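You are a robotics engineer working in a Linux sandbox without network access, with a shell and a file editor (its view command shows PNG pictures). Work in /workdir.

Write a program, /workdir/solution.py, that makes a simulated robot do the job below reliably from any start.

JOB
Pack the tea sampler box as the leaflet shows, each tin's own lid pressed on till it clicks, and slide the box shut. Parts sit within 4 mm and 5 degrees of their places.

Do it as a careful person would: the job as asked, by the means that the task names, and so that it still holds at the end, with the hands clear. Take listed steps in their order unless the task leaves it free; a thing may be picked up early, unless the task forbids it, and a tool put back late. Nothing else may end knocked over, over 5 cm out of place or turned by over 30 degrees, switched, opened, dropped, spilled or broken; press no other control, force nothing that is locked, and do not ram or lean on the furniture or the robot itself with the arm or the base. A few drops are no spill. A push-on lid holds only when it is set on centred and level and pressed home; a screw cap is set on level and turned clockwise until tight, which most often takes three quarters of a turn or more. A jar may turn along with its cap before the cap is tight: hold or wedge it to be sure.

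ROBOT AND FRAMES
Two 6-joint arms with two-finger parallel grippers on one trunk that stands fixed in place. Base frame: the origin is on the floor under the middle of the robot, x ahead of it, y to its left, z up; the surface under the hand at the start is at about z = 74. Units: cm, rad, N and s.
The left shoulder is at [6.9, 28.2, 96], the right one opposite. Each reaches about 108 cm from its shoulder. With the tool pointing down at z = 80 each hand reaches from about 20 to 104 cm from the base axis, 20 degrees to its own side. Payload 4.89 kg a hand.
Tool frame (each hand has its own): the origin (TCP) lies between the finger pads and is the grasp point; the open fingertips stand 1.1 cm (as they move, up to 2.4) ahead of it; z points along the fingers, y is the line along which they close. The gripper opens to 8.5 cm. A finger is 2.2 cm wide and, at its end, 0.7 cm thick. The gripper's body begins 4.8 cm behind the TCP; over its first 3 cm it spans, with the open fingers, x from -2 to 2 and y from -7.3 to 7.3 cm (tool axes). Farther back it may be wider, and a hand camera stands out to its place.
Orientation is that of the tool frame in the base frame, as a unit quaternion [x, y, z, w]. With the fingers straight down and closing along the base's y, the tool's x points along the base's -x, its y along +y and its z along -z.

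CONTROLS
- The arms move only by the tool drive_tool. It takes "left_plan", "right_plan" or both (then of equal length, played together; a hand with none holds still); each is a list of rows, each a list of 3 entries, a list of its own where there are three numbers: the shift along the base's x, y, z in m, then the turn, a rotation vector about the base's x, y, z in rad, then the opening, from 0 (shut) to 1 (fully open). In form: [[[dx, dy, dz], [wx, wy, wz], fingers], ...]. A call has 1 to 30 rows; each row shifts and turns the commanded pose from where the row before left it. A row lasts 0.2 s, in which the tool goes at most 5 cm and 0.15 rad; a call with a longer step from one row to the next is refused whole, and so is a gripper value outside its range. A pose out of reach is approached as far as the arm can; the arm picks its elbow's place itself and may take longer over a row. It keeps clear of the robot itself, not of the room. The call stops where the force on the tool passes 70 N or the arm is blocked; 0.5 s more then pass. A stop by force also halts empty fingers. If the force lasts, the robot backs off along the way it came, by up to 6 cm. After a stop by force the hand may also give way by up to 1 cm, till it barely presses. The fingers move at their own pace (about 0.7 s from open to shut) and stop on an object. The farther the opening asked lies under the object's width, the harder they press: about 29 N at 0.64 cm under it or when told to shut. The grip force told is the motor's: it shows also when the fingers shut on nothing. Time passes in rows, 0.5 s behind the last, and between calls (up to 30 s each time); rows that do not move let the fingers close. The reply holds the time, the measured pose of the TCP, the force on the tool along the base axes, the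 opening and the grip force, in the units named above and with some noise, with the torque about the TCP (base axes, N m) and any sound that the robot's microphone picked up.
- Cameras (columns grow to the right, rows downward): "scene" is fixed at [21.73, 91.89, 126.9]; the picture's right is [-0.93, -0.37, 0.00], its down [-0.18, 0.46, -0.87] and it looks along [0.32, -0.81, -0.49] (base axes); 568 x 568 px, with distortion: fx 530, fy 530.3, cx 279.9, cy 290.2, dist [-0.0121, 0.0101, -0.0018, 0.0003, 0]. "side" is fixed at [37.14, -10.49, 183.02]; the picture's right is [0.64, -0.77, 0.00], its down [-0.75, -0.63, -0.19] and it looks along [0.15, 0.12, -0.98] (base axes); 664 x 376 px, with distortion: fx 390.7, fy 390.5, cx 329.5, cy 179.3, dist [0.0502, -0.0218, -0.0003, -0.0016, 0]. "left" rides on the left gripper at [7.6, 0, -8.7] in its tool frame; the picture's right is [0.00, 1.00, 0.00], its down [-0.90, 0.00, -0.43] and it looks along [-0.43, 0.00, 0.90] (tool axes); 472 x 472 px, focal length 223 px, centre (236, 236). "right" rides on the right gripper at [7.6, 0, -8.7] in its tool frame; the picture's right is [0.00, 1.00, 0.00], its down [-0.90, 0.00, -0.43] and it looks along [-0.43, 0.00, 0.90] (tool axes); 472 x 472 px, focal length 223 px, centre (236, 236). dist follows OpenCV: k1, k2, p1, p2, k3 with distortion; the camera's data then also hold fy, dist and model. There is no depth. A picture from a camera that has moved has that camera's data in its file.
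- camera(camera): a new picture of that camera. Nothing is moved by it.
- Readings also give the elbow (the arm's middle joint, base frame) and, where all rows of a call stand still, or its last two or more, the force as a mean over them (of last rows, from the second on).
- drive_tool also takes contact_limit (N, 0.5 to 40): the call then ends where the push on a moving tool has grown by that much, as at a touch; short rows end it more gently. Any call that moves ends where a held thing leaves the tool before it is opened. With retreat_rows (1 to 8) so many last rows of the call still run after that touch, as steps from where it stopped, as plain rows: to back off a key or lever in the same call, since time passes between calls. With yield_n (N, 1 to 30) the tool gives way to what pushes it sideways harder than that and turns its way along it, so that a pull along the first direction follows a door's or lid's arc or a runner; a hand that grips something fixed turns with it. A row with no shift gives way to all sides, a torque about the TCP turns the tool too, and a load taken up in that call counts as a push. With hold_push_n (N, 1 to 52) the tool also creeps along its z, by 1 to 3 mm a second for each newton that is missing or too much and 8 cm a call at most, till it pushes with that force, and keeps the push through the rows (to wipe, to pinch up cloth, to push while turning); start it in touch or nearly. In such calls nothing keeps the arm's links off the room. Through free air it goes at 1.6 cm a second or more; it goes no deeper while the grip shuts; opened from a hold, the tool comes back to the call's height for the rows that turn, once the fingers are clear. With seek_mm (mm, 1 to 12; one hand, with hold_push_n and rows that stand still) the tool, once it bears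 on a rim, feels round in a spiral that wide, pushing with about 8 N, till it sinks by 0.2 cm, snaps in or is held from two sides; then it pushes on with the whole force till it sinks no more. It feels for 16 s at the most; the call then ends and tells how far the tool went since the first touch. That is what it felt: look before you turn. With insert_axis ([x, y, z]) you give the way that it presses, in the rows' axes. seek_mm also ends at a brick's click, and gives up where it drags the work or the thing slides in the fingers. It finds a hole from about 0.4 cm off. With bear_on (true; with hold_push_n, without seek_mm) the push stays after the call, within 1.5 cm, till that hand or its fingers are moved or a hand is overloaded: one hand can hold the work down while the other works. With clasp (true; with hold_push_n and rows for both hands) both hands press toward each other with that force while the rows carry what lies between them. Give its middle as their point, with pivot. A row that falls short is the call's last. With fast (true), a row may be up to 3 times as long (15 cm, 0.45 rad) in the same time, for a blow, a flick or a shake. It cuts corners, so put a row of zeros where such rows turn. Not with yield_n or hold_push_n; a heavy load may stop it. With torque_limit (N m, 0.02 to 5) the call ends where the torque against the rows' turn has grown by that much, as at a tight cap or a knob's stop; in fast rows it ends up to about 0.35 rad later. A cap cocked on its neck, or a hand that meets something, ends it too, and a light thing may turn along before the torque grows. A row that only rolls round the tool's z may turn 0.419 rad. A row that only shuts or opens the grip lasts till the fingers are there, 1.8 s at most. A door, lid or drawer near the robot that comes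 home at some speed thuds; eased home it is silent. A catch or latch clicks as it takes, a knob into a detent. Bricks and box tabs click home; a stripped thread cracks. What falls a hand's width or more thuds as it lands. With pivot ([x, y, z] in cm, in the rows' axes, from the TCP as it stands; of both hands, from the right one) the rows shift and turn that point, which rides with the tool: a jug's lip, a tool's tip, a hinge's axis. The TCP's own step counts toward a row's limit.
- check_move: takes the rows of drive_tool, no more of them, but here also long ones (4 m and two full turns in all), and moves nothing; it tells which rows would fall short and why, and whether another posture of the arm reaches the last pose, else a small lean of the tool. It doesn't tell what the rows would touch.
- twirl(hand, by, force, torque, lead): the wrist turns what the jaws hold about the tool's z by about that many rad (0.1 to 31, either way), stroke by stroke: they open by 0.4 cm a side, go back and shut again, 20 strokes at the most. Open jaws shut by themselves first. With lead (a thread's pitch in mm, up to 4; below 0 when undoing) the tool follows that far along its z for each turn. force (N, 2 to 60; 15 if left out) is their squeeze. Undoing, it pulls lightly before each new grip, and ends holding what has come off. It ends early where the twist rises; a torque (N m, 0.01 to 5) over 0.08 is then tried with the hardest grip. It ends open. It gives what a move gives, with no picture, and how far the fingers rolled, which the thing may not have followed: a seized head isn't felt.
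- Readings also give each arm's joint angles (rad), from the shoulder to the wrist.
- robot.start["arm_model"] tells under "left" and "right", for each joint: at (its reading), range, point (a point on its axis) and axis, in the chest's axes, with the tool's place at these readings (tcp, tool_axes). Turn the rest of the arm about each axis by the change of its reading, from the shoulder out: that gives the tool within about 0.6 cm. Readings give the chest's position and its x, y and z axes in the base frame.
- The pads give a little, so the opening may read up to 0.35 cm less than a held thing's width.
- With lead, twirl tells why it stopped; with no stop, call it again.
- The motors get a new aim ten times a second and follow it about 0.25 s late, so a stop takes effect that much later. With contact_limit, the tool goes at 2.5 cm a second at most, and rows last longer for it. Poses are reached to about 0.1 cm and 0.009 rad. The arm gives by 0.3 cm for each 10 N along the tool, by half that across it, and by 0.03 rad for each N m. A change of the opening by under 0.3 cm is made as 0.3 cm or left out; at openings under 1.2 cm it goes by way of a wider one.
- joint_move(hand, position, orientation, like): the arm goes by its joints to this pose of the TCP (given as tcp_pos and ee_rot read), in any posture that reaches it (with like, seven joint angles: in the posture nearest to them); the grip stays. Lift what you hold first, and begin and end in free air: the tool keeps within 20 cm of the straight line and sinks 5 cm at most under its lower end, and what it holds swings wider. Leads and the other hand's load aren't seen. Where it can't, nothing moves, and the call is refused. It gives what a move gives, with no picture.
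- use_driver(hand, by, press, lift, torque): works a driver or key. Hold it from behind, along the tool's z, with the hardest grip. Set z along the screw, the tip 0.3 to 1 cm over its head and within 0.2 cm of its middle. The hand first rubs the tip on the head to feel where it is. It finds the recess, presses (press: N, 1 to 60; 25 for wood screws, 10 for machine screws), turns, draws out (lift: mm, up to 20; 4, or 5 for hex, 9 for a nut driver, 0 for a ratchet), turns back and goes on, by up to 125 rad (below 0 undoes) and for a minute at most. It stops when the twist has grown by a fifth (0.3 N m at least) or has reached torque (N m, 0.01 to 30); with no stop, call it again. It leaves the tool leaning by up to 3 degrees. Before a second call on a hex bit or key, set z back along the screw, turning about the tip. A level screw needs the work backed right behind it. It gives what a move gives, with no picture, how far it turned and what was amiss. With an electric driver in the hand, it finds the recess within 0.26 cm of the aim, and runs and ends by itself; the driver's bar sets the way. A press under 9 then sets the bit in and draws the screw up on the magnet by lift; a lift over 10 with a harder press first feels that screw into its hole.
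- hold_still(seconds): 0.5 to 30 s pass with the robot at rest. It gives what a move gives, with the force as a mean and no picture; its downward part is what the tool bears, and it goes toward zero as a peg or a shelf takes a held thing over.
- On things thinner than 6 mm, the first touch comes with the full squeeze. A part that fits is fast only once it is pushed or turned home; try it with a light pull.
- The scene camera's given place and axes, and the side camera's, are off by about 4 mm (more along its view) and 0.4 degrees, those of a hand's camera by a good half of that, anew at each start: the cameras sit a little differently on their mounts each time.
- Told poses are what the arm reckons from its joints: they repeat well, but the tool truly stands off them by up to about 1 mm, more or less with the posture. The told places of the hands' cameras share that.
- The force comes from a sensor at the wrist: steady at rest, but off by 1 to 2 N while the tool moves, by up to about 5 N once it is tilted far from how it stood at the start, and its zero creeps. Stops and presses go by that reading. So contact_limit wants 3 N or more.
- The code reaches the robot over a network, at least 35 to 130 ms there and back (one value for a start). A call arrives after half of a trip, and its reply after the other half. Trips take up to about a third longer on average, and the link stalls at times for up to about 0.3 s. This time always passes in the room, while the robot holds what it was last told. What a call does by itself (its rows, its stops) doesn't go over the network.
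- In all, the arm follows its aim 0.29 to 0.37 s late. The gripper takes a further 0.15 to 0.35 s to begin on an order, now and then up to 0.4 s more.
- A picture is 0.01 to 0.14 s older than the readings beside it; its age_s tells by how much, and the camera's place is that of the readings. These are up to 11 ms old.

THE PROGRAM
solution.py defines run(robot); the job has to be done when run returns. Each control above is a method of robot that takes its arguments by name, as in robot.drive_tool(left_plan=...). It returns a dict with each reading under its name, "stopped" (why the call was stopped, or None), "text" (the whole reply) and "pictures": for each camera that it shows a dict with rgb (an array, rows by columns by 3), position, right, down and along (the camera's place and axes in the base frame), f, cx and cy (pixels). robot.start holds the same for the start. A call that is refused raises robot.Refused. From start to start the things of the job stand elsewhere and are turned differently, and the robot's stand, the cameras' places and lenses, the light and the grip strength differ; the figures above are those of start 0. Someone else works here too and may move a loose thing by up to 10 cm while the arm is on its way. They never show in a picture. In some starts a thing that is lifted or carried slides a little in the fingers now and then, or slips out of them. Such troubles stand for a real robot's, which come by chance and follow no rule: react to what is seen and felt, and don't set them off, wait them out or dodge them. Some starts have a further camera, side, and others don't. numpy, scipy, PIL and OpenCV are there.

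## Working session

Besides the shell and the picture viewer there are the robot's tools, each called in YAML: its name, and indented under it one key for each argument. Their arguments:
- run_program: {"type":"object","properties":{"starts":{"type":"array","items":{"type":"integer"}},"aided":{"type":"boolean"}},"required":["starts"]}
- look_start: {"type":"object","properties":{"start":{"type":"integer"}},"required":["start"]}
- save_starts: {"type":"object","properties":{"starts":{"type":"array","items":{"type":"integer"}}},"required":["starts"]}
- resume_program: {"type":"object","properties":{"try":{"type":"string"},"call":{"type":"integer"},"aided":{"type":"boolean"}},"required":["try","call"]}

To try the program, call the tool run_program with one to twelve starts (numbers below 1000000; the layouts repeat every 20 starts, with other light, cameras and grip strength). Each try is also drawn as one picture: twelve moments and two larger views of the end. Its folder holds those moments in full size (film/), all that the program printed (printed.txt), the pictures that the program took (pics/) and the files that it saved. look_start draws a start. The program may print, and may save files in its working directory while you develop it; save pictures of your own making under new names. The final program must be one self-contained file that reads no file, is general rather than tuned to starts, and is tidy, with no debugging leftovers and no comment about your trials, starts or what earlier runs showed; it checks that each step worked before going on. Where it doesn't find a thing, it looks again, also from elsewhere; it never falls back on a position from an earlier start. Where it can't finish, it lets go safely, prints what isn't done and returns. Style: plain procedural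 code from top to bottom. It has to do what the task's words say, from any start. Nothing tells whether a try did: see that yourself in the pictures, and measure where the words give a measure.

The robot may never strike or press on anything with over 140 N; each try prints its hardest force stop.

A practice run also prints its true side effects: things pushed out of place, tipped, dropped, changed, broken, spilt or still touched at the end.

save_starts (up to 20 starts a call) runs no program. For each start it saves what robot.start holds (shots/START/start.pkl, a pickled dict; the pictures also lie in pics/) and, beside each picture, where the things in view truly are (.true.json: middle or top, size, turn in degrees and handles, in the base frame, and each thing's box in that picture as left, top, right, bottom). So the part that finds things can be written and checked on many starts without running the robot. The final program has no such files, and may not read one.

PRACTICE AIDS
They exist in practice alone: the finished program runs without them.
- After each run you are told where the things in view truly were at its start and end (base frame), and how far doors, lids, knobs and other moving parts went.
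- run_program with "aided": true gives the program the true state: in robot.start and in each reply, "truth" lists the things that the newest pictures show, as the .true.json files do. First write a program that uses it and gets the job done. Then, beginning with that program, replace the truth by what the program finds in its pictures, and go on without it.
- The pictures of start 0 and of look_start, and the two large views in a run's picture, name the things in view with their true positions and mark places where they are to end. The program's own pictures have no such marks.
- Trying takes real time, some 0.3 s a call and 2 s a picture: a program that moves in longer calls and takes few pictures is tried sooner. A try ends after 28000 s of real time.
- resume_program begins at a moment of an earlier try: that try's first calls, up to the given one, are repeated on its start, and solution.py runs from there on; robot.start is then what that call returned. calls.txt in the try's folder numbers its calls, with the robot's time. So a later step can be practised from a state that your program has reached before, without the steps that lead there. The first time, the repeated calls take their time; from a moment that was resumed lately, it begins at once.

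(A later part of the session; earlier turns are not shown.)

```bash
cd /workdir; ls; cat build.sh; wc -l src/*.py; ls runs | tail -15
```

```text
__pycache__
ba.py
build.sh
dev
e.py
geo.py
lib0.py
m1.py
m2.py
m3.py
m4.py
m5.py
m6.py
mont.py
par.sh
pics
runs
shots
solution.py
src
src_v1
start0
summ.py
t1.py
t10.py
t11.py
t12.py
t13.py
t14.py
t15.py
t16.py
t17.py
t18.py
t19.py
t2.py
t20.py
t21.py
t22.py
t23.py
t24.py
t25.py
t26.py
t27.py
t28.py
t29.py
t3.py
t30.py
t31.py
t32.py
t4.py
t5.py
t6.py
t7.py
t8.py
t9.py
t_cal.py
t_cal2.py
v
#!/bin/bash
# build.sh [dev [state.pkl|- 'python lines']]   ('-': the lines are appended at top level)
cd /workdir; cat src/*.py > solution.py
if [ "$1" = dev ]; then cat dev/trace.py >> solution.py; fi
if [ "$2" = - ]; then echo "$3" >> solution.py
elif [ -n "$2" ]; then python3 - "$2" "$3" >> solution.py <<'PY'
import sys,base64,zlib,re,textwrap
b=base64.b64encode(zlib.compress(open(sys.argv[1],'rb').read())).decode()
print(f"def resumed(robot):\n    job = restore(robot, '{b}', {re.findall(r'state_([0-9]+)',sys.argv[1])[0]})\n"+textwrap.indent(sys.argv[2],'    '))
PY
fi
python3 -m py_compile solution.py
   55 src/a_head.py
  305 src/b_geom.py
  261 src/c_arm.py
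  160 src/d_vision.py
  407 src/e_search.py
  267 src/f_grip.py
  332 src/g_steps.py
   79 src/h_run.py
 1866 total
054_start202
054_start203
054_start204
054_start41
054_start94
054_start95
054_start96
054_start97
054_start98
054_start99
055_start201
056_start201
057_start201
058_start201
059_start201
```

```bash
cd /workdir; cat src/a_head.py src/b_geom.py src/c_arm.py
```

```text
"""Packs the tea sampler box in the leaflet's order: dividers, tins, their lids ("caps"), scoop, sliding lid.

Lengths are in cm, angles in degrees, poses are 4 x 4 matrices. Everything is located by matching the parts' edges
in the pictures of the hand cameras. Each part is measured again in the fingers and checked once it is in the box.
"""
from functools import cache
from itertools import cycle, product
from operator import itemgetter
from types import SimpleNamespace

import cv2
import numpy as np
from scipy.ndimage import gaussian_filter, maximum_filter
from scipy.optimize import linear_sum_assignment
from scipy.spatial import ConvexHull
from scipy.spatial.transform import Rotation

HANDS = ("left", "right")
SIDE, OTHER = {"left": 1, "right": -1}, {"left": "right", "right": "left"}
SHOULDER, ARM_OFFSET, ARM_LENGTH, WRIST_OFFSET, WRIST_LENGTH = (6.0, 42.0, 96.0), 13.4, 81.7, 10.0, 24.2
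LEAST_SPAN, LEAST_RADIUS, FULL_OPENING = 16.0, 21.0, 8.53
MOUNT_SPREAD = [0.3, 0.3, 0.4, 0.004, 0.004, 0.004]
WORK_AREA = (24, 100, -54, 64)

# The box's frame lies on the table under its middle; x points to the end where the lid slides in.
FLOOR, LEDGE, RIM, BOX_END = 0.6, 5.2, 6.2, 11.7
LONG_SEAT, SHORT_SEATS, SCOOP_SEAT, LID_SEAT = -1.7, (-5.3, 0.5, 6.3), 9.2, 0.2
CELLS = {"rooibos": (-8.2, 2.9), "blue pea": (-8.2, -2.9), "mint": (-2.4, 2.9), "fennel": (-2.4, -2.9),
         "hibiscus": (3.4, 2.9), "cacao": (3.4, -2.9)}
DIVIDER_HEIGHT, LONG_HALF, SHORT_HALF, LID_HALF = 3.6, 9.15, 5.55, 11.5
TIN_HEIGHT, CAP_HEIGHT, CAP_SEAT = 3.9, 1.2, 3.63
CLEAR_HEIGHT = RIM + 1.4

# How far a packed part may be from its seat (a third more if it can't be bettered): sideways, in height, tilt and yaw.
TOLERANCES = {"long": (0.3, 0.3, 4, 3), "short": (0.3, 0.3, 4, 3), "tin": (0.65, 0.3, 4, 180), "cap": (0.4, 0.65, 12, 180),
              "scoop": (0.3, 0.3, 5, 3.5), "lid": (0.25, 0.3, 3, 3)}

# How much the fingers open to let go of a part in the box, and the room they want round them, if need be less and less.
RELEASES = {"long": 1.2, "short": 1.2, "tin": 0.45, "cap": 0.36, "scoop": 0.52, "lid": 0.45}
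CLEARANCES = (0.02, -0.15, -0.35)

# Colours as log(red / green) and log(blue / green), with the table as grey. A tin is known by its tea.
COLOURS = {"rooibos tin": (0.48, -0.21), "blue pea tin": (-0.03, 0.12), "mint tin": (-0.09, -0.34),
           "fennel tin": (0.03, -0.34), "hibiscus tin": (0.42, 0.13), "cacao tin": (0.21, -0.09),
           "rooibos cap": (0.55, -0.92), "blue pea cap": (-0.5, 0.54), "mint cap": (-0.48, -0.4),
           "fennel cap": (0.14, -1.27), "hibiscus cap": (0.95, -0.05), "cacao cap": (0.33, -0.24)}
LIGHT_WOOD, DARK_WOOD = (0.24, -0.35), (0.22, -0.13)
DIVIDERS = ("long divider", "first short divider", "second short divider", "third short divider")
ORDER = (*DIVIDERS, *COLOURS, "scoop", "sliding lid")


class Trouble(Exception):
    """A step that did not work."""


# ---------------------------------------------------------------- geometry

def frame(x=0.0, y=0.0, z=0.0, yaw=0.0, pitch=0.0, roll=0.0):
    pose = np.eye(4)
    pose[:3, :3] = Rotation.from_euler("ZYX", [yaw, pitch, roll], degrees=True).as_matrix()
    pose[:3, 3] = x, y, z
    return pose


def nudge(step):
    """The pose for a shift and a rotation vector (rad)."""
    pose = np.eye(4)
    pose[:3, :3] = cv2.Rodrigues(np.asarray(step[3:6], float))[0]
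    pose[:3, 3] = step[:3]
    return pose


def inverse(pose):
    return np.linalg.inv(pose)


def apply(pose, points):
    return np.asarray(points, float) @ pose[:3, :3].T + pose[:3, 3]


def raised(pose, height):
    return frame(z=height) @ pose


def wrap(angle):
    return (angle + 180.0) % 360.0 - 180.0


def yaw_of(pose):
    return np.degrees(np.arctan2(pose[1, 0], pose[0, 0]))


def tilt_of(pose):
    return np.degrees(np.arccos(np.clip(pose[2, 2], -1, 1)))


def unit(vectors):
    return vectors / (np.linalg.norm(vectors, axis=-1, keepdims=True) + 1e-9)


def twist(a, b):
    """The shift and the rotation vector from pose a to pose b, along a's axes."""
    step = inverse(a) @ b
    return np.r_[step[:3, 3], Rotation.from_matrix(step[:3, :3]).as_rotvec()]


def apart(a, b):
    return np.linalg.norm(a[:2, 3] - b[:2, 3])


DOWN = frame(pitch=180.0)


def tool_at(x, y, z, yaw=0.0):
    """The tool pointing down; its camera looks towards yaw."""
    return frame(x, y, z, yaw) @ DOWN


def heading(tool):
    """The tool's yaw, as it would be if it were swung straight back to point down."""
    _, _, z, w = Rotation.from_matrix((tool @ DOWN)[:3, :3]).as_quat()
    return wrap(2 * np.degrees(np.arctan2(z, w)))


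def backed(tool, distance):
    return tool @ frame(z=-distance)


def tip_length(width):
    """How far the fingertips stand ahead of the TCP at this opening."""
    return float(np.interp(width, [0.0, 1.5, 3.0, 4.85, 6.5, FULL_OPENING], [2.40, 2.43, 2.36, 2.14, 1.77, 1.1]))


# ---------------------------------------------------------------- shapes: edges to look for, blocks that they fill

ANY_STEP, DARK_ON_LEFT, THIN_LINE = 0, 1, 2


def line(a, b, count):
    """Edges are rows of a point, a direction and how the edge looks."""
    a, b = np.array(a, float), np.array(b, float)
    points = a + np.outer((np.arange(count) + 0.5) / count, b - a)
    return np.hstack([points, np.tile([*unit(b - a), ANY_STEP], (count, 1))])


def circle(radius, z, count, x=0.0, y=0.0, look=ANY_STEP):
    cos, sin = np.cos(np.arange(count) * 2 * np.pi / count), np.sin(np.arange(count) * 2 * np.pi / count)
    return np.stack(np.broadcast_arrays(x + radius * cos, y + radius * sin, z, -sin, cos, 0.0, look), 1)


def mirrored(*edges):
    """The edges and their mirror images in y."""
    edges = np.vstack(edges)
    return np.vstack([edges, edges * [1, -1, 1, 1, -1, 1, 1]])


def rectangle(x0, x1, half, z, cut=0.2):
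    side = [(x0, half - cut), (x0 + cut, half), (x1 - cut, half), (x1, half - cut)]
    corners = side + [(x, -y) for x, y in side[::-1]]
    return np.vstack([line((*a, z), (*b, z), max(1, int(2 * np.hypot(b[0] - a[0], b[1] - a[1]))))
                      for a, b in zip(corners, corners[1:] + corners[:1])])


def shape(edges, blocks, outline=False):
    """Blocks are rows of x0, x1, y0, y1, z0, z1. With outline, only steps against what lies behind the thing count."""
    return SimpleNamespace(edges=np.vstack(edges), blocks=np.array(blocks, float), outline=outline)


def corners_of(thing):
    return thing.blocks[:, list(product((0, 1), (2, 3), (4, 5)))].reshape(-1, 3)


def boxed(thing):
    """The same shape with one block around all of it."""
    return shape([thing.edges], [np.c_[corners_of(thing).min(0), corners_of(thing).max(0)].ravel()])


def box_shape(spots):
    edges = [mirrored(line((-11.5, 6.38, RIM), (11.5, 6.38, RIM), 44), line((-11.1, 5.6, RIM), (10.7, 5.6, RIM), 30),
                      line((11.68, 6.38, 0.5), (11.68, 6.38, 6), 8), line((-11.68, 6.38, 0.5), (-11.68, 6.38, 6), 8),
                      line((11.68, 6.1, RIM), (11.68, 6.3, RIM), 6)),
             line((-11.68, -6.2, RIM), (-11.68, 6.2, RIM), 30), line((-11.3, -5.4, RIM), (-11.3, 5.4, RIM), 12),
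             line((11.68, -5.8, 5.18), (11.68, 5.8, 5.18), 30), line((10.9, -5.4, 5.18), (10.9, 5.4, 5.18), 18)]
    edges += [circle(2.1, 0.67, 28, *CELLS[name]) for name in spots]
    blocks = [(-11.7, 11.7, 5.6, 6.4, 0, RIM), (-11.7, 11.7, -6.4, -5.6, 0, RIM), (10.9, 11.7, -6.4, 6.4, 0, LEDGE),
              (-11.7, -10.9, -6.4, 6.4, 0, LEDGE), (-11.7, -11.3, -6.4, 6.4, 0, RIM), (-11.7, 11.7, -6.4, 6.4, 0, FLOOR)]
    return shape(edges, blocks)


def divider_shape(half, slots=()):
    """A standing divider as seen from above. The frame lies at the middle of the lower edge."""
    top = DIVIDER_HEIGHT
    ends = [-half] + [slot + side for slot in slots for side in (-0.25, 0.25)] + [half]
    edges = [line((x, -0.13, top), (x, 0.13, top), 4) for x in ends]
    edges += [line((x, -0.13, 0), (x, 0.13, 0), 2) for x in (-half, half)]
    edges += [mirrored(line((a + 0.1, 0.2, top), (b - 0.1, 0.2, top), int(2 * (b - a))))
              for a, b in zip(ends[::2], ends[1::2])]
    edges += [mirrored(line((x, 0.2, 0.3), (x, 0.2, top - 0.3), 5)) for x in (-half, half)]
    return shape(edges, [(-half, half, -0.2, 0.2, 0, top)])


def board_shape(half, slots, open_side):
    """A divider as seen from any side; its slots open at the height open_side."""
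    top = DIVIDER_HEIGHT
    edges = [line((-half, 0.2, z), (half, 0.2, z), int(3 * half)) for z in (0, top)]
    edges += [line((x, 0.2, 0.2), (x, 0.2, top - 0.2), 8) for x in (-half, half)]
    edges += [line((slot + side, 0.2, top / 2), (slot + side, 0.2, open_side), 6) for slot in slots for side in (-0.25, 0.25)]
    return shape([mirrored(*edges)], [(-half, half, -0.2, 0.2, 0, top)])


def rack_place(name):
    """Where a divider stands in the rack, whose frame lies on the table under the long one."""
    return frame(0, -4.0 * DIVIDERS.index(name), FLOOR)


def rack_shape(names):
    """The rack with the named dividers in it."""
    edges = [rectangle(-5.0, 5.0, 7.75, FLOOR)[::2] - [0, 6, 0, 0, 0, 0, 0]]
    edges += [line((x, -13.7, 1.75), (x, 1.7, 1.75), 12) for x in (-4.5, -3.0, 3.0, 4.5)]
    blocks = [(-5, 5, -13.75, 1.75, 0, FLOOR), (3, 4.5, -13.75, 1.75, 0, 1.75), (-4.5, -3, -13.75, 1.75, 0, 1.75)]
    for name in names:
        divider, shift = LONG if name == DIVIDERS[0] else SHORT, rack_place(name)[:3, 3]
        edges.append(divider.edges + [*shift, 0, 0, 0, 0])
        blocks.append(divider.blocks[0] + shift.repeat(2))
    return shape(edges, blocks)


def round_blocks(radius, low, high):
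    return [(-x, x, -y, y, low, high) for x, y in circle(radius, 0, 32)[1:8, :2]]


def marks(radius, z, painted):
    """A ring of points that are painted (1) or not (-1)."""
    return np.c_[circle(radius, z, 12)[:, :3], np.full(12, painted)]


def patch(xs, ys, zs):
    """A grid of points that show the part's colour."""
    return np.array(list(product(xs, ys, zs, [1])), float)


def gripper_blocks(width):
    """What the gripper hides from its own camera."""
    inner, outer, tip = width / 2 - 0.25, width / 2 + 1.5, tip_length(width)
    return np.array([(-1.25, 1.25, inner, outer, -4, tip + 0.1), (-1.25, 1.25, -outer, -inner, -4, tip + 0.1),
                     (-2.0, 2.0, inner - 1, 8, -9, tip - 3.6), (-2.0, 2.0, -8, 1 - inner, -9, tip - 3.6),
                     (-4.0, 2.6, -8, 8, -9, -4.6)])


@cache
def hand_shape(width):
    """Points along the outside of the fingers, the gripper's body, its camera and the wrist, and their blocks."""
    y, tip = width / 2, tip_length(width)
    finger = [(1.1, y, tip), (1.1, y + 0.65, tip), (1.1, y + 0.65, tip - 3.7), (1.1, y, tip - 3.7), (1.1, y, tip)]
    back = [(0.73, y + 1.3, tip - 0.65), (0.73, y + 1.3, tip - 3), (1.8, y + 2.2, tip - 4.4), (2.0, 7.3, -4.8),
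            (2.0, 7.3, -7.8), (4.0, 4.0, -14.0), (6.0, 6.0, -24.0)]
    ways = [*zip(finger, finger[1:]), *zip(back, back[1:]), ((11.0, 3, -9.0), (7.0, 3, -6.5))]
    ways += [((x, y, z), (0, y, z)) for x, y, z in (finger[0], finger[1], back[0], (2.0, 2.0, -4.8), (11.0, 0, -9.0))]
    edges = mirrored(*[line(a, b, 6) for a, b in ways], *[line(a, np.add(a, 1e-3), 1) for a, _ in ways])
    edges = np.vstack([edges, (edges * [-1, 1, 1, -1, 1, 1, 1])[edges[:, 0] < 6.5]])
    blocks = [(-1.1, 1.1, y, y + 1.3, -4.8, tip), (-1.8, 1.8, 0, y + 2.4, -4.8, tip - 3.7), (-2, 2, 0, 7.3, -7.8, -4.8),
              (-4.5, 4.5, 0, 4.5, -24, -7.8), (2, 11, 0, 3, -12, -6.5)]
    return shape([edges], blocks + [(x0, x1, -y1, -y0, z0, z1) for x0, x1, y0, y1, z0, z1 in blocks])


LONG_SLOTS = [seat - LONG_SEAT for seat in SHORT_SEATS]
EMPTY_BOX, FILLED_BOX = box_shape([name for name in CELLS if name != "cacao"]), box_shape([])
LONG, SHORT = divider_shape(LONG_HALF, LONG_SLOTS), divider_shape(SHORT_HALF)
LONG_BOARD, SHORT_BOARD = board_shape(LONG_HALF, LONG_SLOTS, DIVIDER_HEIGHT), board_shape(SHORT_HALF, [0], 0)
RACK = rack_shape([])
TIN = shape([circle(1.93, TIN_HEIGHT, 40, look=DARK_ON_LEFT)], round_blocks(2.3, 0, 3.05) + round_blocks(2.1, 3.0, 3.85))
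WHOLE_TIN = shape([TIN.edges] + [circle(2.3, z, 28) for z in (0.1, 0.8, 2.1, 3.05)] + [circle(2.12, 3.85, 28)], TIN.blocks)
CAP = shape([circle(2.42, 1.12, 40), circle(2.42, 0, 40), circle(2.0, CAP_HEIGHT, 40, look=THIN_LINE)],
            round_blocks(2.42, 0, 1.12), outline=True)
WHOLE_CAP = shape([CAP.edges, circle(2.2, 0, 40)], CAP.blocks)
PAINT = {"tin": np.vstack([marks(1.5, 0, 1), marks(2.3, 0.45, 1), marks(2.3, 1.45, -1), marks(2.3, 2.6, 1),
                           marks(2.15, 3.5, -1), marks(1.1, 3.85, 1)]),
         "cap": np.vstack([marks(1.6, 0, 1), marks(1.6, CAP_HEIGHT, 1), marks(2.42, 0.6, 1)]),
         "long": patch(np.linspace(-8.2, 8.2, 9), (-0.2, 0.2), (0.9, 2.7)),
         "short": patch(np.linspace(-4.7, 4.7, 8), (-0.2, 0.2), (0.9, 2.7)),
         "scoop": np.vstack([patch((-4, -2.4, -0.8), (-0.68, 0.68), [0.9]), patch((-4, -2.4, -0.8), [0], (0.05, 1.5)),
                             patch((1.2, 2.5, 3.9), (-1.3, 1.3), [1.0]), patch((1.2, 2.5, 3.9), [0], (0.0, 1.8))]),
         "lid": np.vstack([patch((7, 9), (-4, 0, 4), (0, 0.4)), patch((-9, -3, 3), (-5.45, 5.45), (0, 0.4))])}
SCOOP = shape([rectangle(0.3, 4.8, 1.3, 1.8, 0.6), rectangle(0.7, 4.55, 1.0, 1.8, 0.4),
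               mirrored(line((-4.6, 0.68, 1.35), (0.1, 0.68, 1.35), 10), line((-4.6, 0.68, 0.4), (0.1, 0.68, 0.4), 10)),
               line((-4.75, -0.5, 1.35), (-4.75, 0.5, 1.35), 3), line((-4.75, -0.5, 0.4), (-4.75, 0.5, 0.4), 3)],
              [(-4.75, 0.3, -0.68, 0.68, 0.4, 1.35), (-4.6, 0.3, -0.3, 0.3, 0, 1.6), (0.6, 4.5, 1.0, 1.3, 0, 1.8),
               (0.6, 4.5, -1.3, -1.0, 0, 1.8), (0.6, 4.5, -1.3, 1.3, 0, 0.35)])
WHOLE_SCOOP = shape([rectangle(0.3, 4.8, 1.28, z, 0.6) for z in (0.38, 1.76)] + [rectangle(0.7, 4.4, 0.8, 0.05, 0.3)]
                    + [rectangle(0.7, 4.55, 1.0, 1.8, 0.4) * [1, 1, 1, -1, -1, -1, 0] + [0, 0, 0, 0, 0, 0, DARK_ON_LEFT]]
                    + [rectangle(-4.75, 0.3, y, z) for y, z in ((0.4, 0.05), (0.68, 0.32), (0.68, 1.3), (0.4, 1.56))],
                    [(-4.75, 0.3, -0.68, 0.68, 0.32, 1.3), (-4.75, 0.7, -0.4, 0.4, 0.05, 1.56), (0.6, 4.5, -1.28, 1.28, 0.38, 1.76),
                     (0.3, 4.8, -0.7, 0.7, 0.38, 1.76), (0.7, 4.4, -0.8, 0.8, 0.05, 0.5)], outline=True)
SLIDER = shape([rectangle(-11.5, 11.5, 5.9, z) for z in (0.0, 0.4)] + [rectangle(-10.4, 6.0, 5.0, z) for z in (0.0, 0.4)]
               + [rectangle(10.2, 11.5, 5.3, 1.75)],
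               [(-11.5, 11.5, 5.0, 5.9, 0, 0.4), (-11.5, 11.5, -5.9, -5.0, 0, 0.4), (-11.5, -10.4, -5.9, 5.9, 0, 0.4),
                (6.0, 11.5, -5.9, 5.9, 0, 0.4), (10.2, 11.5, -5.3, 5.3, 0, 1.75)], outline=True)
LEAFLET = shape([line((0.2, -20.8, 0.25), (0.2, 20.8, 0.25), 60), mirrored(line((0, 20.9, 0.1), (11.5, 20.9, 16.4), 30))],
                [(12, 22, -20, 20, 0, 1)])
LEAFLET_ROOM = shape([LEAFLET.edges], [(0.7 * z - margin, 22, -20.9 - margin, 20.9 + margin, z, z + 1)
                                       for z, margin in enumerate(np.minimum(0.2 * np.arange(28), 0.6))])
< truncated lines 302-322 >
...in (0.6 - half, *places[1::2], half - 0.6) for height in (0.6, 3.0)]
    if is_long:
        return part_of("long", LONG, LONG_BOARD, (0, 0, 1.8), [tool_at(0, 0, z, yaw) for yaw in (0, 180)], 0.4,
                       [frame(LONG_SEAT, 0, FLOOR)], [0], pinches)
    seats = [frame(SHORT_SEATS[DIVIDERS.index(name) - 1], 0, FLOOR, yaw) for yaw in (90, -90)]
    return part_of("short", SHORT, SHORT_BOARD, (0, 0, 1.8), [tool_at(-1.7, 0, z)], 0.4, seats, [0, 180], pinches)


def round_part(name):
    """Fingers reach into a corner cell only slantwise and set off towards the middle of the box."""
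    (x, y), kind, spins = CELLS[name[:-4]], name[-3:], range(0, 360, 15)
    top, depths, width, z = (TIN_HEIGHT, (0.85, 0.24), 4.35, FLOOR) if kind == "tin" else (CAP_HEIGHT, (0.72, 0.45), 4.85, CAP_SEAT)
    shift, yaws, seats = 0.0, [0], [frame(x, y, z, yaw) for yaw in (90, -90)]
    if x < SHORT_SEATS[0]:
        shift, yaws, seats = 0.75, [0, 180], [frame(x, y, z, -47 * np.sign(y))]
    holds = [tool_at(shift, 0, top - depth + tip_length(width), yaw) for depth in depths for yaw in yaws]
    across = circle(1, 0, 24)[:12, :3]
    if kind == "tin":
        pinches = [((0, 0, height), way, 4.6) for way in across for height in (0.1, 0.6, 1.5, 2.5)]
        pinches += [((1.7 * a, 1.7 * b, TIN_HEIGHT / 2), (0, 0, 1), TIN_HEIGHT) for a, b, _ in circle(1, 0, 12)[:, :3]]
        return part_of(kind, TIN, WHOLE_TIN, (0, 0, 1.55), holds, width, seats, spins, pinches)
    pinches = [((0, 0, 0.6), way, width) for way in across]
    pinches += [((1.9 * a, 1.9 * b, 0.6), (0, 0, 1), CAP_HEIGHT) for a, b, _ in circle(1, 0, 12)[:, :3]]
    return part_of(kind, CAP, WHOLE_CAP, (0, 0, 0.6), holds, width, seats, spins, pinches)


PARTS = {name: divider_part(name) for name in DIVIDERS} | {name: round_part(name) for name in COLOURS}
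PARTS["scoop"] = part_of("scoop", SCOOP, WHOLE_SCOOP, (0, 0, 0.9),
                         [tool_at(2.55, -1.15, 1.0 + tip_length(0.3), yaw) for yaw in (0, 180)], 0.35,
                         [frame(SCOOP_SEAT, 0, FLOOR, -90)], [0],
                         [((x, 0, 0.8), way, 1.55) for x in (-3.8, -2.4, -1.2) for way in ((0, 1, 0), (0, 0, 1))]
                         + [((2.55, 0, 0.9), (0, 1, 0), 2.6), ((2.55, 0, 0.9), (0, 0, 1), 1.8)])
PARTS["sliding lid"] = part_of("lid", SLIDER, SLIDER, (0, 0, 0.2),
                               [tool_at(10.85, 0, 0.55 + tip_length(1.3), yaw) for yaw in (90, -90)], 1.35,
                               [frame(LID_SEAT, 0, LEDGE)], [0],
                               [((10.85, y, 1.2), (1, 0, 0), 1.35) for y in (-4, 0, 4)]
                               + [((x, y, 0.2), (0, 0, 1), 0.4) for x in (-10.9, 0, 8) for y in (-5.3, 5.3)])


# ---------------------------------------------------------------- moving

def tool_pose(job, hand):
    pose = frame(*job.now[hand + "_tcp_pos"])
    pose[:3, :3] = Rotation.from_quat(job.now[hand + "_ee_rot"]).as_matrix()
    return pose


def opening(job, hand):
    return job.now[hand + "_gripper_width"]


def posture(hand, tool):
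    """The angle of the arm's last joint, which turns 175 degrees either way, and the arm's leeway: it must not reach
    too far or too near, nor point the tool along the elbow's axis, where the wrist locks."""
    wrist = backed(tool, WRIST_LENGTH)[:3, 3] - np.multiply(SHOULDER, (1, SIDE[hand], 1))
    azimuth = np.arctan2(wrist[1], wrist[0]) + SIDE[hand] * np.arcsin(min(1.0, ARM_OFFSET / np.hypot(*wrist[:2])))
    normal = np.array([-np.sin(azimuth), np.cos(azimuth), 0])
    ahead, bend = unit(np.cross(tool[:3, 2], normal)), np.linalg.norm(np.cross(tool[:3, 2], normal))
    span = np.linalg.norm(np.cross(wrist - WRIST_OFFSET * ahead, normal))
    other = wrist[:2] + (0, SIDE[hand] * (2 * SHOULDER[1] - 6))
    near = min(span - LEAST_SPAN, np.hypot(*wrist[:2]) - LEAST_RADIUS, np.hypot(*other) - LEAST_RADIUS - 7)
    return np.degrees(np.arctan2(-ahead @ tool[:3, 1], -ahead @ tool[:3, 0])), min(ARM_LENGTH - span, 4 * near, 40 * (bend - 0.38))


def wrist_angle(hand, tool):
    return posture(hand, tool)[0]


def within_reach(hand, tool):
    angle, spare = posture(hand, tool)
    return abs(angle) < 171.5 and spare > 1.5


def way(hand, a, b, shares):
    """Poses on the straight way from a to b, turning the way round that the wrist can."""
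    yaw, turn = heading(a), wrap(heading(b) - heading(a))
    turn += 360.0 * round((wrist_angle(hand, b) - wrist_angle(hand, a) - turn) / 360.0)
    first, last = (np.r_[pose[:3, 3], difference(tool_at(0, 0, 0, heading(pose)), pose)[1]] for pose in (a, b))
    return [nudge(first + share * (last - first)) @ tool_at(0, 0, 0, yaw + share * turn) for share in shares]


def difference(a, b):
    """The shift (cm) and the turn (rad) from pose a to pose b, along the base's axes."""
    return b[:3, 3] - a[:3, 3], Rotation.from_matrix(b[:3, :3] @ a[:3, :3].T).as_rotvec()


def stretch(hand, a, b, step):
    """Poses, one a row, from a to b; long ways begin and end slowly."""
    poses = way(hand, a, b, np.linspace(0, 1, 9))
    turn = 8 * max(np.linalg.norm(turn) for _, turn in map(difference, poses, poses[1:]))
    count = max(1, int(np.ceil(max(np.linalg.norm(b[:3, 3] - a[:3, 3]) / step, turn / 0.14))))
    speeds = [0.5] + [1.0] * (count - 1) + [0.5] if count > 2 and step > 1 else [1.0] * count
    return way(hand, a, b, np.cumsum(speeds) / sum(speeds))


def route(job, hand, goals, step):
    poses = [job.aim[hand]]
    for goal in goals:
        if not np.allclose(goal, poses[-1]):
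            poses += stretch(hand, poses[-1], goal, step)
    return poses[1:] or poses


def rows_along(job, hand, chain):
    return {hand + "_plan": [[(shift / 100).tolist(), turn.tolist(), job.fingers[hand] / FULL_OPENING]
                             for shift, turn in map(difference, chain, chain[1:])]}


def can_come_in(job, hand, tool):
    """Asks the robot whether the hand can come to this pose along its fingers."""
    chain = way(hand, job.aim[hand], backed(tool, 11.0), np.linspace(0, 1, 12)) + [tool]
    return "every row is in reach" in job.robot.check_move(**rows_along(job, hand, chain))["text"]


def play(job, hand, poses, **options):
    """Drives a hand through the poses. Returns why it stopped, or None."""
    for first in range(0, len(poses), 30):
        chain = [job.aim[hand]] + poses[first:first + 30]
        job.now = job.robot.drive_tool(**rows_along(job, hand, chain), **options)
        stopped = job.now["stopped"]
        job.clicked |= "snap" in str(job.now.get("heard"))
        job.aim[hand] = halted_aim(chain, tool_pose(job, hand)) if stopped else chain[-1]
        grip = job.grips[hand]
        if grip and ("left the tool" in str(stopped) or opening(job, hand) < max(grip.width - 0.5, 0.4 * grip.width)):
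            job.aim[hand] = tool_pose(job, hand)
            job.grips[hand], job.loose[grip.name] = None, job.aim[hand] @ grip.pose
            raise Trouble(f"the {grip.name} slipped out of the fingers")
        if "left the tool" in str(stopped):
            ahead = first + int(np.argmin([np.linalg.norm(twist(job.aim[hand], pose)) for pose in chain[1:]]))
            return play(job, hand, route(job, hand, [poses[ahead]], 1.5) + poses[ahead + 1:], **options)
        if stopped:
            return stopped
    return None


def halted_aim(poses, reached):
    """Where on its rows the commanded pose was left by a stop."""
    fine = [a @ nudge(share * twist(a, b)) for a, b in zip(poses, poses[1:]) for share in np.linspace(0, 1, 21)]
    gaps = [np.linalg.norm(np.concatenate(difference(pose, reached)) * [1, 1, 1, 5, 5, 5]) for pose in fine]
    return fine[int(np.argmin(gaps))] if min(gaps) < 0.3 else reached


def move(job, hand, *goals, step=4.0):
    """Through free air; the hand has to arrive."""
    for _ in range(3):
        stopped = play(job, hand, route(job, hand, goals, step))
        if stopped:
            raise Trouble(f"the {hand} hand was stopped: {stopped}")
        shift, turn = difference(tool_pose(job, hand), goals[-1])
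        if np.linalg.norm(shift) < 0.3 and np.linalg.norm(turn) < 0.02:
            return
        rest(job, hand)
        job.aim[hand], goals = tool_pose(job, hand), goals[-1:]
    raise Trouble(f"the {hand} hand cannot reach its goal")


def rest(job, hand):
    play(job, hand, [job.aim[hand]])


def settle(job, hand, goal, within=0.04):
    """Ends a move in free air by taking out what the joints' dead band leaves."""
    move(job, hand, goal, step=2.0)
    for _ in range(4):
        shift = goal[:3, 3] - tool_pose(job, hand)[:3, 3]
        if np.linalg.norm(shift[:2]) < within:
            break
        play(job, hand, [frame(*(0.6 * shift)) @ job.aim[hand]])
        job.aim[hand] = frame(*(-0.3 * shift)) @ job.aim[hand]


def feel(job, hand, *goals, limit=4.0, step=0.4):
    """Moves gently until it touches something. Returns how far it then is from the last goal, else zero."""
    if play(job, hand, route(job, hand, goals, step), contact_limit=limit):
        return float(np.linalg.norm(tool_pose(job, hand)[:3, 3] - goals[-1][:3, 3]))
    return 0.0


def set_fingers(job, hand, width):
    job.fingers[hand] = float(np.clip(width, 0.0, FULL_OPENING))
    play(job, hand, [job.aim[hand]] * 3)
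    return opening(job, hand)


def let_go(job, hand, more=0.5):
    """Opens the fingers a little and draws back along them."""
    grip, job.grips[hand] = job.grips[hand], None
    if grip:
        job.loose[grip.name] = tool_pose(job, hand) @ grip.pose
    set_fingers(job, hand, opening(job, hand) + more)
    play(job, hand, route(job, hand, [backed(job.aim[hand], 5.0)], 1.5))


def things(job, but=None):
    """The poses and shapes of all that is known to be on the table."""
    found = [(job.box, FILLED_BOX), (job.rack, RACK), (job.leaflet, LEAFLET_ROOM)]
    found += [(pose, PARTS[name].seen) for name, pose in job.loose.items() if name != but]
    found += [(job.box @ pose, PARTS[name].seen) for name, pose in job.packed.items() if name != but]
    return [(pose, thing) for pose, thing in found if pose is not None]


def gaps(points, others, enough=3.0):
    """Each point's distance, up to enough, from the things; below zero inside one."""
    least = np.full(len(points), enough)
    for pose, thing in others:
        low, high = thing.blocks[:, 0::2], thing.blocks[:, 1::2]
        local = (points - pose[:3, 3]) @ pose[:3, :3]
        near = ((local > low.min(0) - enough) & (local < high.max(0) + enough)).all(1)
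        outside = np.maximum(low - local[near, None], local[near, None] - high)
        distances = np.linalg.norm(np.maximum(outside, 0), axis=2) + np.minimum(outside.max(2), 0)
        least[near] = np.minimum(least[near], distances.min(1))
    return least


def gap(points, others, enough=3.0):
    return gaps(points, others, enough).min()


def leaflet_gap(job, points):
    return gap(points, [] if job.leaflet is None else [(job.leaflet, LEAFLET_ROOM)])


def inland(job, points):
    """How far points lie within the outline of all that stood on the table at first, where there is surely table."""
    return -(points[:, :2] @ job.ground[:, :2].T + job.ground[:, 2]).max(1)


def bulk(job, hand):
    """Points of the hand and of what it holds, in the tool's frame."""
    grip, points = job.grips[hand], hand_shape(job.fingers[hand]).edges[::3, :3]
    return np.vstack([points, apply(grip.pose, corners_of(PARTS[grip.name].seen))]) if grip else points


def detour(job, grip, start, end):
    """A corner for the way from start to end that keeps the carried part from passing over the box and other parts."""
    offset = apply(grip.pose, PARTS[grip.name].middle)
    first, last = apply(start, offset), apply(end, offset)
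    others = np.array([pose[:2, 3] for pose in job.loose.values() if pose is not None] + [(0, 0)])

    def cost(corner):
        points = np.vstack([np.linspace(first, corner, 20), np.linspace(corner, last, 20)])
        over_parts = np.linalg.norm(points[:, None, :2] - others, axis=2).min(1) < 5.0
        over_walls = (np.abs(apply(inverse(job.box), points)[:, :2]) < (14.0, 8.7)).all(1)
        weights = 1 + 3 * over_parts + 6 * over_walls + 3 * np.maximum(0.0, 6.0 - inland(job, points))
        blocked = leaflet_gap(job, points - (0, 0, 3)) < 3.0
        return weights[1:] @ np.linalg.norm(np.diff(points, axis=0), axis=1) + 1000 * blocked

    corners = [(first + last) / 2] + [last + point for radius in (7, 11, 16) for point in circle(radius, 0, 24)[:, :3]]
    corner = min(corners, key=cost)
    before, after = np.linalg.norm(corner - first), np.linalg.norm(last - corner)
    pose = way(grip.hand, start, end, [before / (before + after + 1e-6)])[0]
    return frame(*(corner - apply(pose, offset))[:2]) @ pose


def untangle(job, hand):
    """If the wrist has flipped over, takes the arm back to the posture in which it began."""
    if job.now[hand + "_joint angles"][5] < 0.2:
        job.now = job.robot.joint_move(hand=hand, position=[45.0, SIDE[hand] * 35.0, job.table[hand] + 35.0],
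                                       orientation=[0.0, 1.0, 0.0, 0.0], like=job.robot.start[hand + "_joint angles"])
        job.aim[hand] = tool_pose(job, hand)


def travel(job, hand, goal):
    """Up, across above the things on the table and clear of the leaflet, and down."""
    untangle(job, hand)
    points, grip = bulk(job, hand), job.grips[hand]
    for height in job.table[hand] + (CLEAR_HEIGHT if grip else CLEAR_HEIGHT + 3) + np.arange(0, 24, 3):
        start, end = (raised(pose, max(0.0, height - apply(pose, points)[:, 2].min())) for pose in (job.aim[hand], goal))
        goals = [start, detour(job, grip, start, end), end] if grip else [start, end]
        swept = np.vstack([apply(pose, points) for a, b in zip(goals, goals[1:]) for pose in way(hand, a, b, np.linspace(0, 1, 9))])
        sag = max(0.0, height - 0.3 - swept[:, 2].min())
        if leaflet_gap(job, swept + (0, 0, sag)) > 1.3:
            break
    move(job, hand, *[raised(pose, sag) for pose in goals], goal, step=3.0 if grip else 4.5)


def park(job, hand, busy=np.eye(4)):
    """Takes a hand out of the way; further ahead if the other one will be busy near its usual place."""
    usual, further = (tool_at(x, SIDE[hand] * y, job.table[hand] + 32.0) for x, y in ((36, 48), (70, 54)))
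    goal = usual if apart(usual, busy) > 30 else further
    if apart(job.aim[hand], goal) > 1:
        travel(job, hand, goal)


def take_on(job, hand, place):
    """Gives the work at a place to this hand."""
    park(job, OTHER[hand], place)
    job.worker = hand
    return hand


def hand_cost(job, hand, place):
    """Favours the hand on that side of the table and the one that is at work already."""
    return max(0.0, -SIDE[hand] * place[1, 3] - 6) / 12 + 0.4 * (hand != job.worker)


def hand_for(job, place):
    return take_on(job, "left" if place[1, 3] > 0 else "right", place)
```

```bash
cd /workdir; sed -n 244,272p src/b_geom.py; cat src/d_vision.py
```

```text
                [(12, 22, -20, 20, 0, 1)])
LEAFLET_ROOM = shape([LEAFLET.edges], [(0.7 * z - margin, 22, -20.9 - margin, 20.9 + margin, z, z + 1)
                                       for z, margin in enumerate(np.minimum(0.2 * np.arange(28), 0.6))])
OPEN_PADS = mirrored(line((1.1, 4.22, 0.70), (1.1, 4.80, 0.70), 5), line((0.8, 4.11, 0.69), (-0.5, 4.11, 0.69), 6),
                     line((-0.78, 4.11, 0.2), (-0.78, 4.11, -2.4), 10), line((1.1, 4.4, 0.3), (1.1, 4.4, -2.5), 8),
                     line((1.1, 4.91, 0.5), (1.1, 4.91, -0.1), 3))


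# ---------------------------------------------------------------- the parts

def part_of(kind, seen, whole, middle, holds, width, seats, spins, pinches):
    """Seen and whole: its shape from above and from any side. Holds: the tool's poses in its frame from which it can be
    put in, the best first. Seats: its poses in the box. Spins: the turns that leave it alike. Pinches: further places
    to take it by, as a point, the direction in which the fingers close and the width there."""
    return SimpleNamespace(kind=kind, seen=seen, whole=whole, middle=np.array(middle, float), holds=holds, width=width,
                           seats=seats, spins=spins, pinches=pinches)


def divider_part(name):
    z, is_long = DIVIDER_HEIGHT - 1.5 + tip_length(0.4), name == DIVIDERS[0]
    half = LONG_HALF if is_long else SHORT_HALF
    places = np.linspace(1.2 - half, half - 1.2, 9 if is_long else 7)
    pinches = [((x, 0, DIVIDER_HEIGHT / 2), (0, 0, 1), DIVIDER_HEIGHT) for x in places]
    pinches += [((x, 0, height), (0, 1, 0), 0.4) for x in (0.6 - half, *places[1::2], half - 0.6) for height in (0.6, 3.0)]
    if is_long:
        return part_of("long", LONG, LONG_BOARD, (0, 0, 1.8), [tool_at(0, 0, z, yaw) for yaw in (0, 180)], 0.4,
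                       [frame(LONG_SEAT, 0, FLOOR)], [0], pinches)
    seats = [frame(SHORT_SEATS[DIVIDERS.index(name) - 1], 0, FLOOR, yaw) for yaw in (90, -90)]
    return part_of("short", SHORT, SHORT_BOARD, (0, 0, 1.8), [tool_at(-1.7, 0, z)], 0.4, seats, [0, 180], pinches)
# ---------------------------------------------------------------- seeing

def camera_pose(picture):
    axes = np.array([picture["right"], picture["down"], picture["along"]], float).T
    pose = frame(*picture["position"])
    pose[:3, :3] = Rotation.from_matrix(axes).as_matrix()
    return pose


def take(job, hand):
    """A picture from a hand's camera, with the tool's pose and opening at that moment."""
    picture = job.robot.camera(camera=hand)["pictures"][hand]
    return SimpleNamespace(hand=hand, rgb=cv2.GaussianBlur(np.asarray(picture["rgb"], np.float32), (0, 0), 0.7),
                           tool=camera_pose(picture) @ inverse(job.told_mount[hand]), width=opening(job, hand),
                           f=picture["f"], centre=np.array([picture["cx"], picture["cy"]]) - 0.5)


def eye(job, view):
    return view.tool @ job.mount[view.hand]


def pixels(view, points):
    """Where points in the camera's frame show."""
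    return view.centre + view.f * points[..., :2] / np.maximum(points[..., 2:], 0.1)


def sample(image, at):
    at = np.asarray(at, np.float32)
    return cv2.remap(image, at[..., 0], at[..., 1], cv2.INTER_CUBIC, borderMode=cv2.BORDER_REPLICATE)


def hidden(origin, points, blocks):
    """Which points the blocks hide from an eye at origin."""
    rays = origin - points
    rays[np.abs(rays) < 1e-9] = 1e-9
    low = (blocks[None, :, 0::2] + 0.04 - points[:, None]) / rays[:, None]
    high = (blocks[None, :, 1::2] - 0.04 - points[:, None]) / rays[:, None]
    enter, leave = np.minimum(low, high).max(2), np.maximum(low, high).min(2)
    return ((leave > enter) & (leave > 0) & (enter < 1)).any(1)


def in_sight(job, view, points, covers=()):
    """Which points (base frame) the picture shows. Covers are the poses and shapes of things that may be in the way."""
    camera = eye(job, view)
    at = pixels(view, apply(inverse(camera), points))
    seen = (at.min(1) > 5) & (at.max(1) < len(view.rgb) - 6)
    for pose, blocks in [(view.tool, gripper_blocks(view.width))] + [(pose, thing.blocks) for pose, thing in covers]:
        seen &= ~hidden(apply(inverse(pose), camera[:3, 3]), apply(inverse(pose), points), blocks)
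    return seen


def edges_in_sight(job, view, thing, pose, covers=()):
    points = thing.edges[:, :3]
    seen = in_sight(job, view, apply(pose, points), [(pose, thing), *covers])
    if thing.outline:
        beyond = 2 * points - apply(inverse(pose), eye(job, view)[:3, 3])
        seen &= ~hidden(beyond, points, thing.blocks) | (thing.edges[:, 6] != ANY_STEP)
    return thing.edges[seen]


def find_edges(view, to_camera, edges, reach):
    """Looks across each edge for its step in colour or its thin line. Returns the pixel, the normal and a weight."""
    at = pixels(view, apply(to_camera, edges[:, :3]))
    along = unit(pixels(view, apply(to_camera, edges[:, :3] + 0.02 * edges[:, 3:6])) - at)
    normal = along[:, ::-1] * [1, -1]
    offsets = np.arange(-reach - 2, reach + 2.01, 0.25)
    across = at[:, None] + offsets[None, :, None] * normal[:, None]
    profile = sum(sample(view.rgb, across + k * along[:, None]) for k in (-1.2, 0, 1.2)) / 3
    change, offsets = profile[:, 8:-4] - profile[:, 4:-8], offsets[7:-7]
    steps = np.linalg.norm(change, axis=2) * ((change.sum(2) <= 0) | (edges[:, 6:] != DARK_ON_LEFT))
    lines = np.sqrt(np.maximum(((profile[:, 6:-6] - profile[:, :-12]) * (profile[:, 6:-6] - profile[:, 12:])).sum(2), 0))
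    slope = np.where(edges[:, 6:] == THIN_LINE, 2 * lines, steps)
    before, middle, after = slope[:, :-2], slope[:, 1:-1], slope[:, 2:]
    score = np.where((middle > before) & (middle >= after), middle * np.exp(-0.85 * (offsets / reach) ** 2), 0)
    best = np.arange(len(at)), score.argmax(1)
    vertex = (before[best] - after[best]) / (2 * (before[best] - 2 * middle[best] + after[best]) - 1e-6)
    found = at + (offsets[best[1]] + 0.25 * np.clip(vertex, -0.5, 0.5))[:, None] * normal
    return found, normal, np.where(score[best] > 2.5, np.minimum(1.0, middle[best] / 14), 0) ** 2


def align(terms, layout, spread, reaches, guess=0.0):
    """Finds the unknowns that lay edges onto pictures. Terms are pairs of a view and edges; layout(unknowns) gives
    each term's transform into its camera. Returns the unknowns and, for each term, which edges are confirmed."""
    spread = np.array(spread, float)
    x = np.zeros(len(spread)) + guess
    for reach in reaches:
        found = [find_edges(view, to_camera, edges, reach)
                 for (view, edges), to_camera in zip(terms, layout(x * spread))]
        strength = np.concatenate([weights for _, _, weights in found])

        def misses(trial):
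            return np.concatenate([((pixels(view, apply(to_camera, edges[:, :3])) - at) * normal).sum(1) for
                                   (view, edges), to_camera, (at, normal, _) in zip(terms, layout(trial * spread), found)])

        slopes = np.stack([(misses(x + step) - misses(x)) / 0.01 for step in 0.01 * np.eye(len(x))], 1)
        for _ in range(5):
            miss = misses(x)
            weighted = slopes.T * strength / (1 + (miss / (0.28 * reach)) ** 2)
            x = x - np.linalg.solve(weighted @ slopes + 0.5 * np.eye(len(x)), weighted @ miss + 0.5 * x)
    confirmed = (np.abs(misses(x)) < 0.8) & (strength > 0.1)
    return x * spread, np.split(confirmed, np.cumsum([len(edges) for _, edges in terms])[:-1])


def fit(job, views, thing, pose, spread, reaches=(4, 2.5, 1.5), covers=()):
    """Refines a thing's pose. Spread tells how far each shift and turn (rad), in its own frame, may be off.
    Returns the pose and the share of its edges that the pictures confirm."""
    terms = [(view, edges_in_sight(job, view, thing, pose, covers)) for view in views]
    terms = [(view, edges) for view, edges in terms if len(edges) >= 6]
    if not terms:
        return pose, 0.0
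    to_cameras = [inverse(eye(job, view)) @ pose for view, _ in terms]
    step, confirmed = align(terms, lambda x: [to_camera @ nudge(x) for to_camera in to_cameras], spread, reaches)
    return pose @ nudge(step), float(np.concatenate(confirmed).mean())


def fit_widely(job, views, thing, pose, spread, offsets, covers=()):
    """The best of several fits that begin at these offsets from the pose; the pose itself is given a head start."""
    trials = [fit(job, views, thing, pose @ offset, spread, (5, 3, 1.5), covers) for offset in [np.eye(4), *offsets]]
    return max(trials, key=lambda trial: trial[1] + 0.08 * (trial is trials[0]))


def viewpoint(point, height, yaw, ahead=9.0):
    """The tool pose whose camera, that high above the point, sees it so many degrees ahead of straight down."""
    return tool_at(*point[:2], point[2] + height - 8.7, yaw) @ frame(x=height * np.tan(np.radians(ahead)) - 7.6)


def look(job, hand, tool):
    """Takes a picture from this pose, or from as near to it as the arm reaches."""
    towards_ease = unit(np.array([50, SIDE[hand] * 30, tool[2, 3]]) - tool[:3, 3])
    tools = [frame(*(distance * towards_ease)) @ tool for distance in range(30)]
    attempt(job, travel, hand, next((tool for tool in tools if posture(hand, tool)[1] > 3.0), tool))
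    rest(job, hand)
    return take(job, hand)


def calibrate_on_fingers(job, hand, views):
    """Works out how the camera sits on its hand from the open fingers."""
    terms, mount = [(view, OPEN_PADS) for view in views], job.told_mount[hand]
    trials = [align(terms, lambda x: [inverse(mount @ nudge(x))] * len(terms), MOUNT_SPREAD, (5, 3.5, 2.5, 1.5),
                    [a, b, 0, 0, 0, 0]) for a in (0, -1, 1) for b in (0, -1, 1)]
    job.mount[hand] = mount @ nudge(max(trials, key=lambda trial: np.mean(trial[1]))[0])


def calibrate_on_box(job, hand, views):
    """Refines that with several sights of the empty box. Returns the share of its edges that are confirmed."""
    mount, box = job.mount[hand], job.box
    terms = [(view, OPEN_PADS) for view in views] * 2
    terms += [(view, edges_in_sight(job, view, EMPTY_BOX, box)) for view in views]

    def layout(x):
        to_camera = inverse(mount @ nudge(x[:6]))
        placed = box @ nudge([*x[6:9], 0, 0, x[9]])
        return [to_camera] * 2 * len(views) + [to_camera @ inverse(view.tool) @ placed for view in views]

    x, confirmed = align(terms, layout, MOUNT_SPREAD + [1.0, 1.0, 1.0, 0.05], (4, 2.5, 1.5, 1.5))
    job.mount[hand], job.box = mount @ nudge(x[:6]), box @ nudge([*x[6:9], 0, 0, x[9]])
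    job.table[hand] = job.box[2, 3]
    return float(np.concatenate(confirmed[-len(views):]).mean())
```

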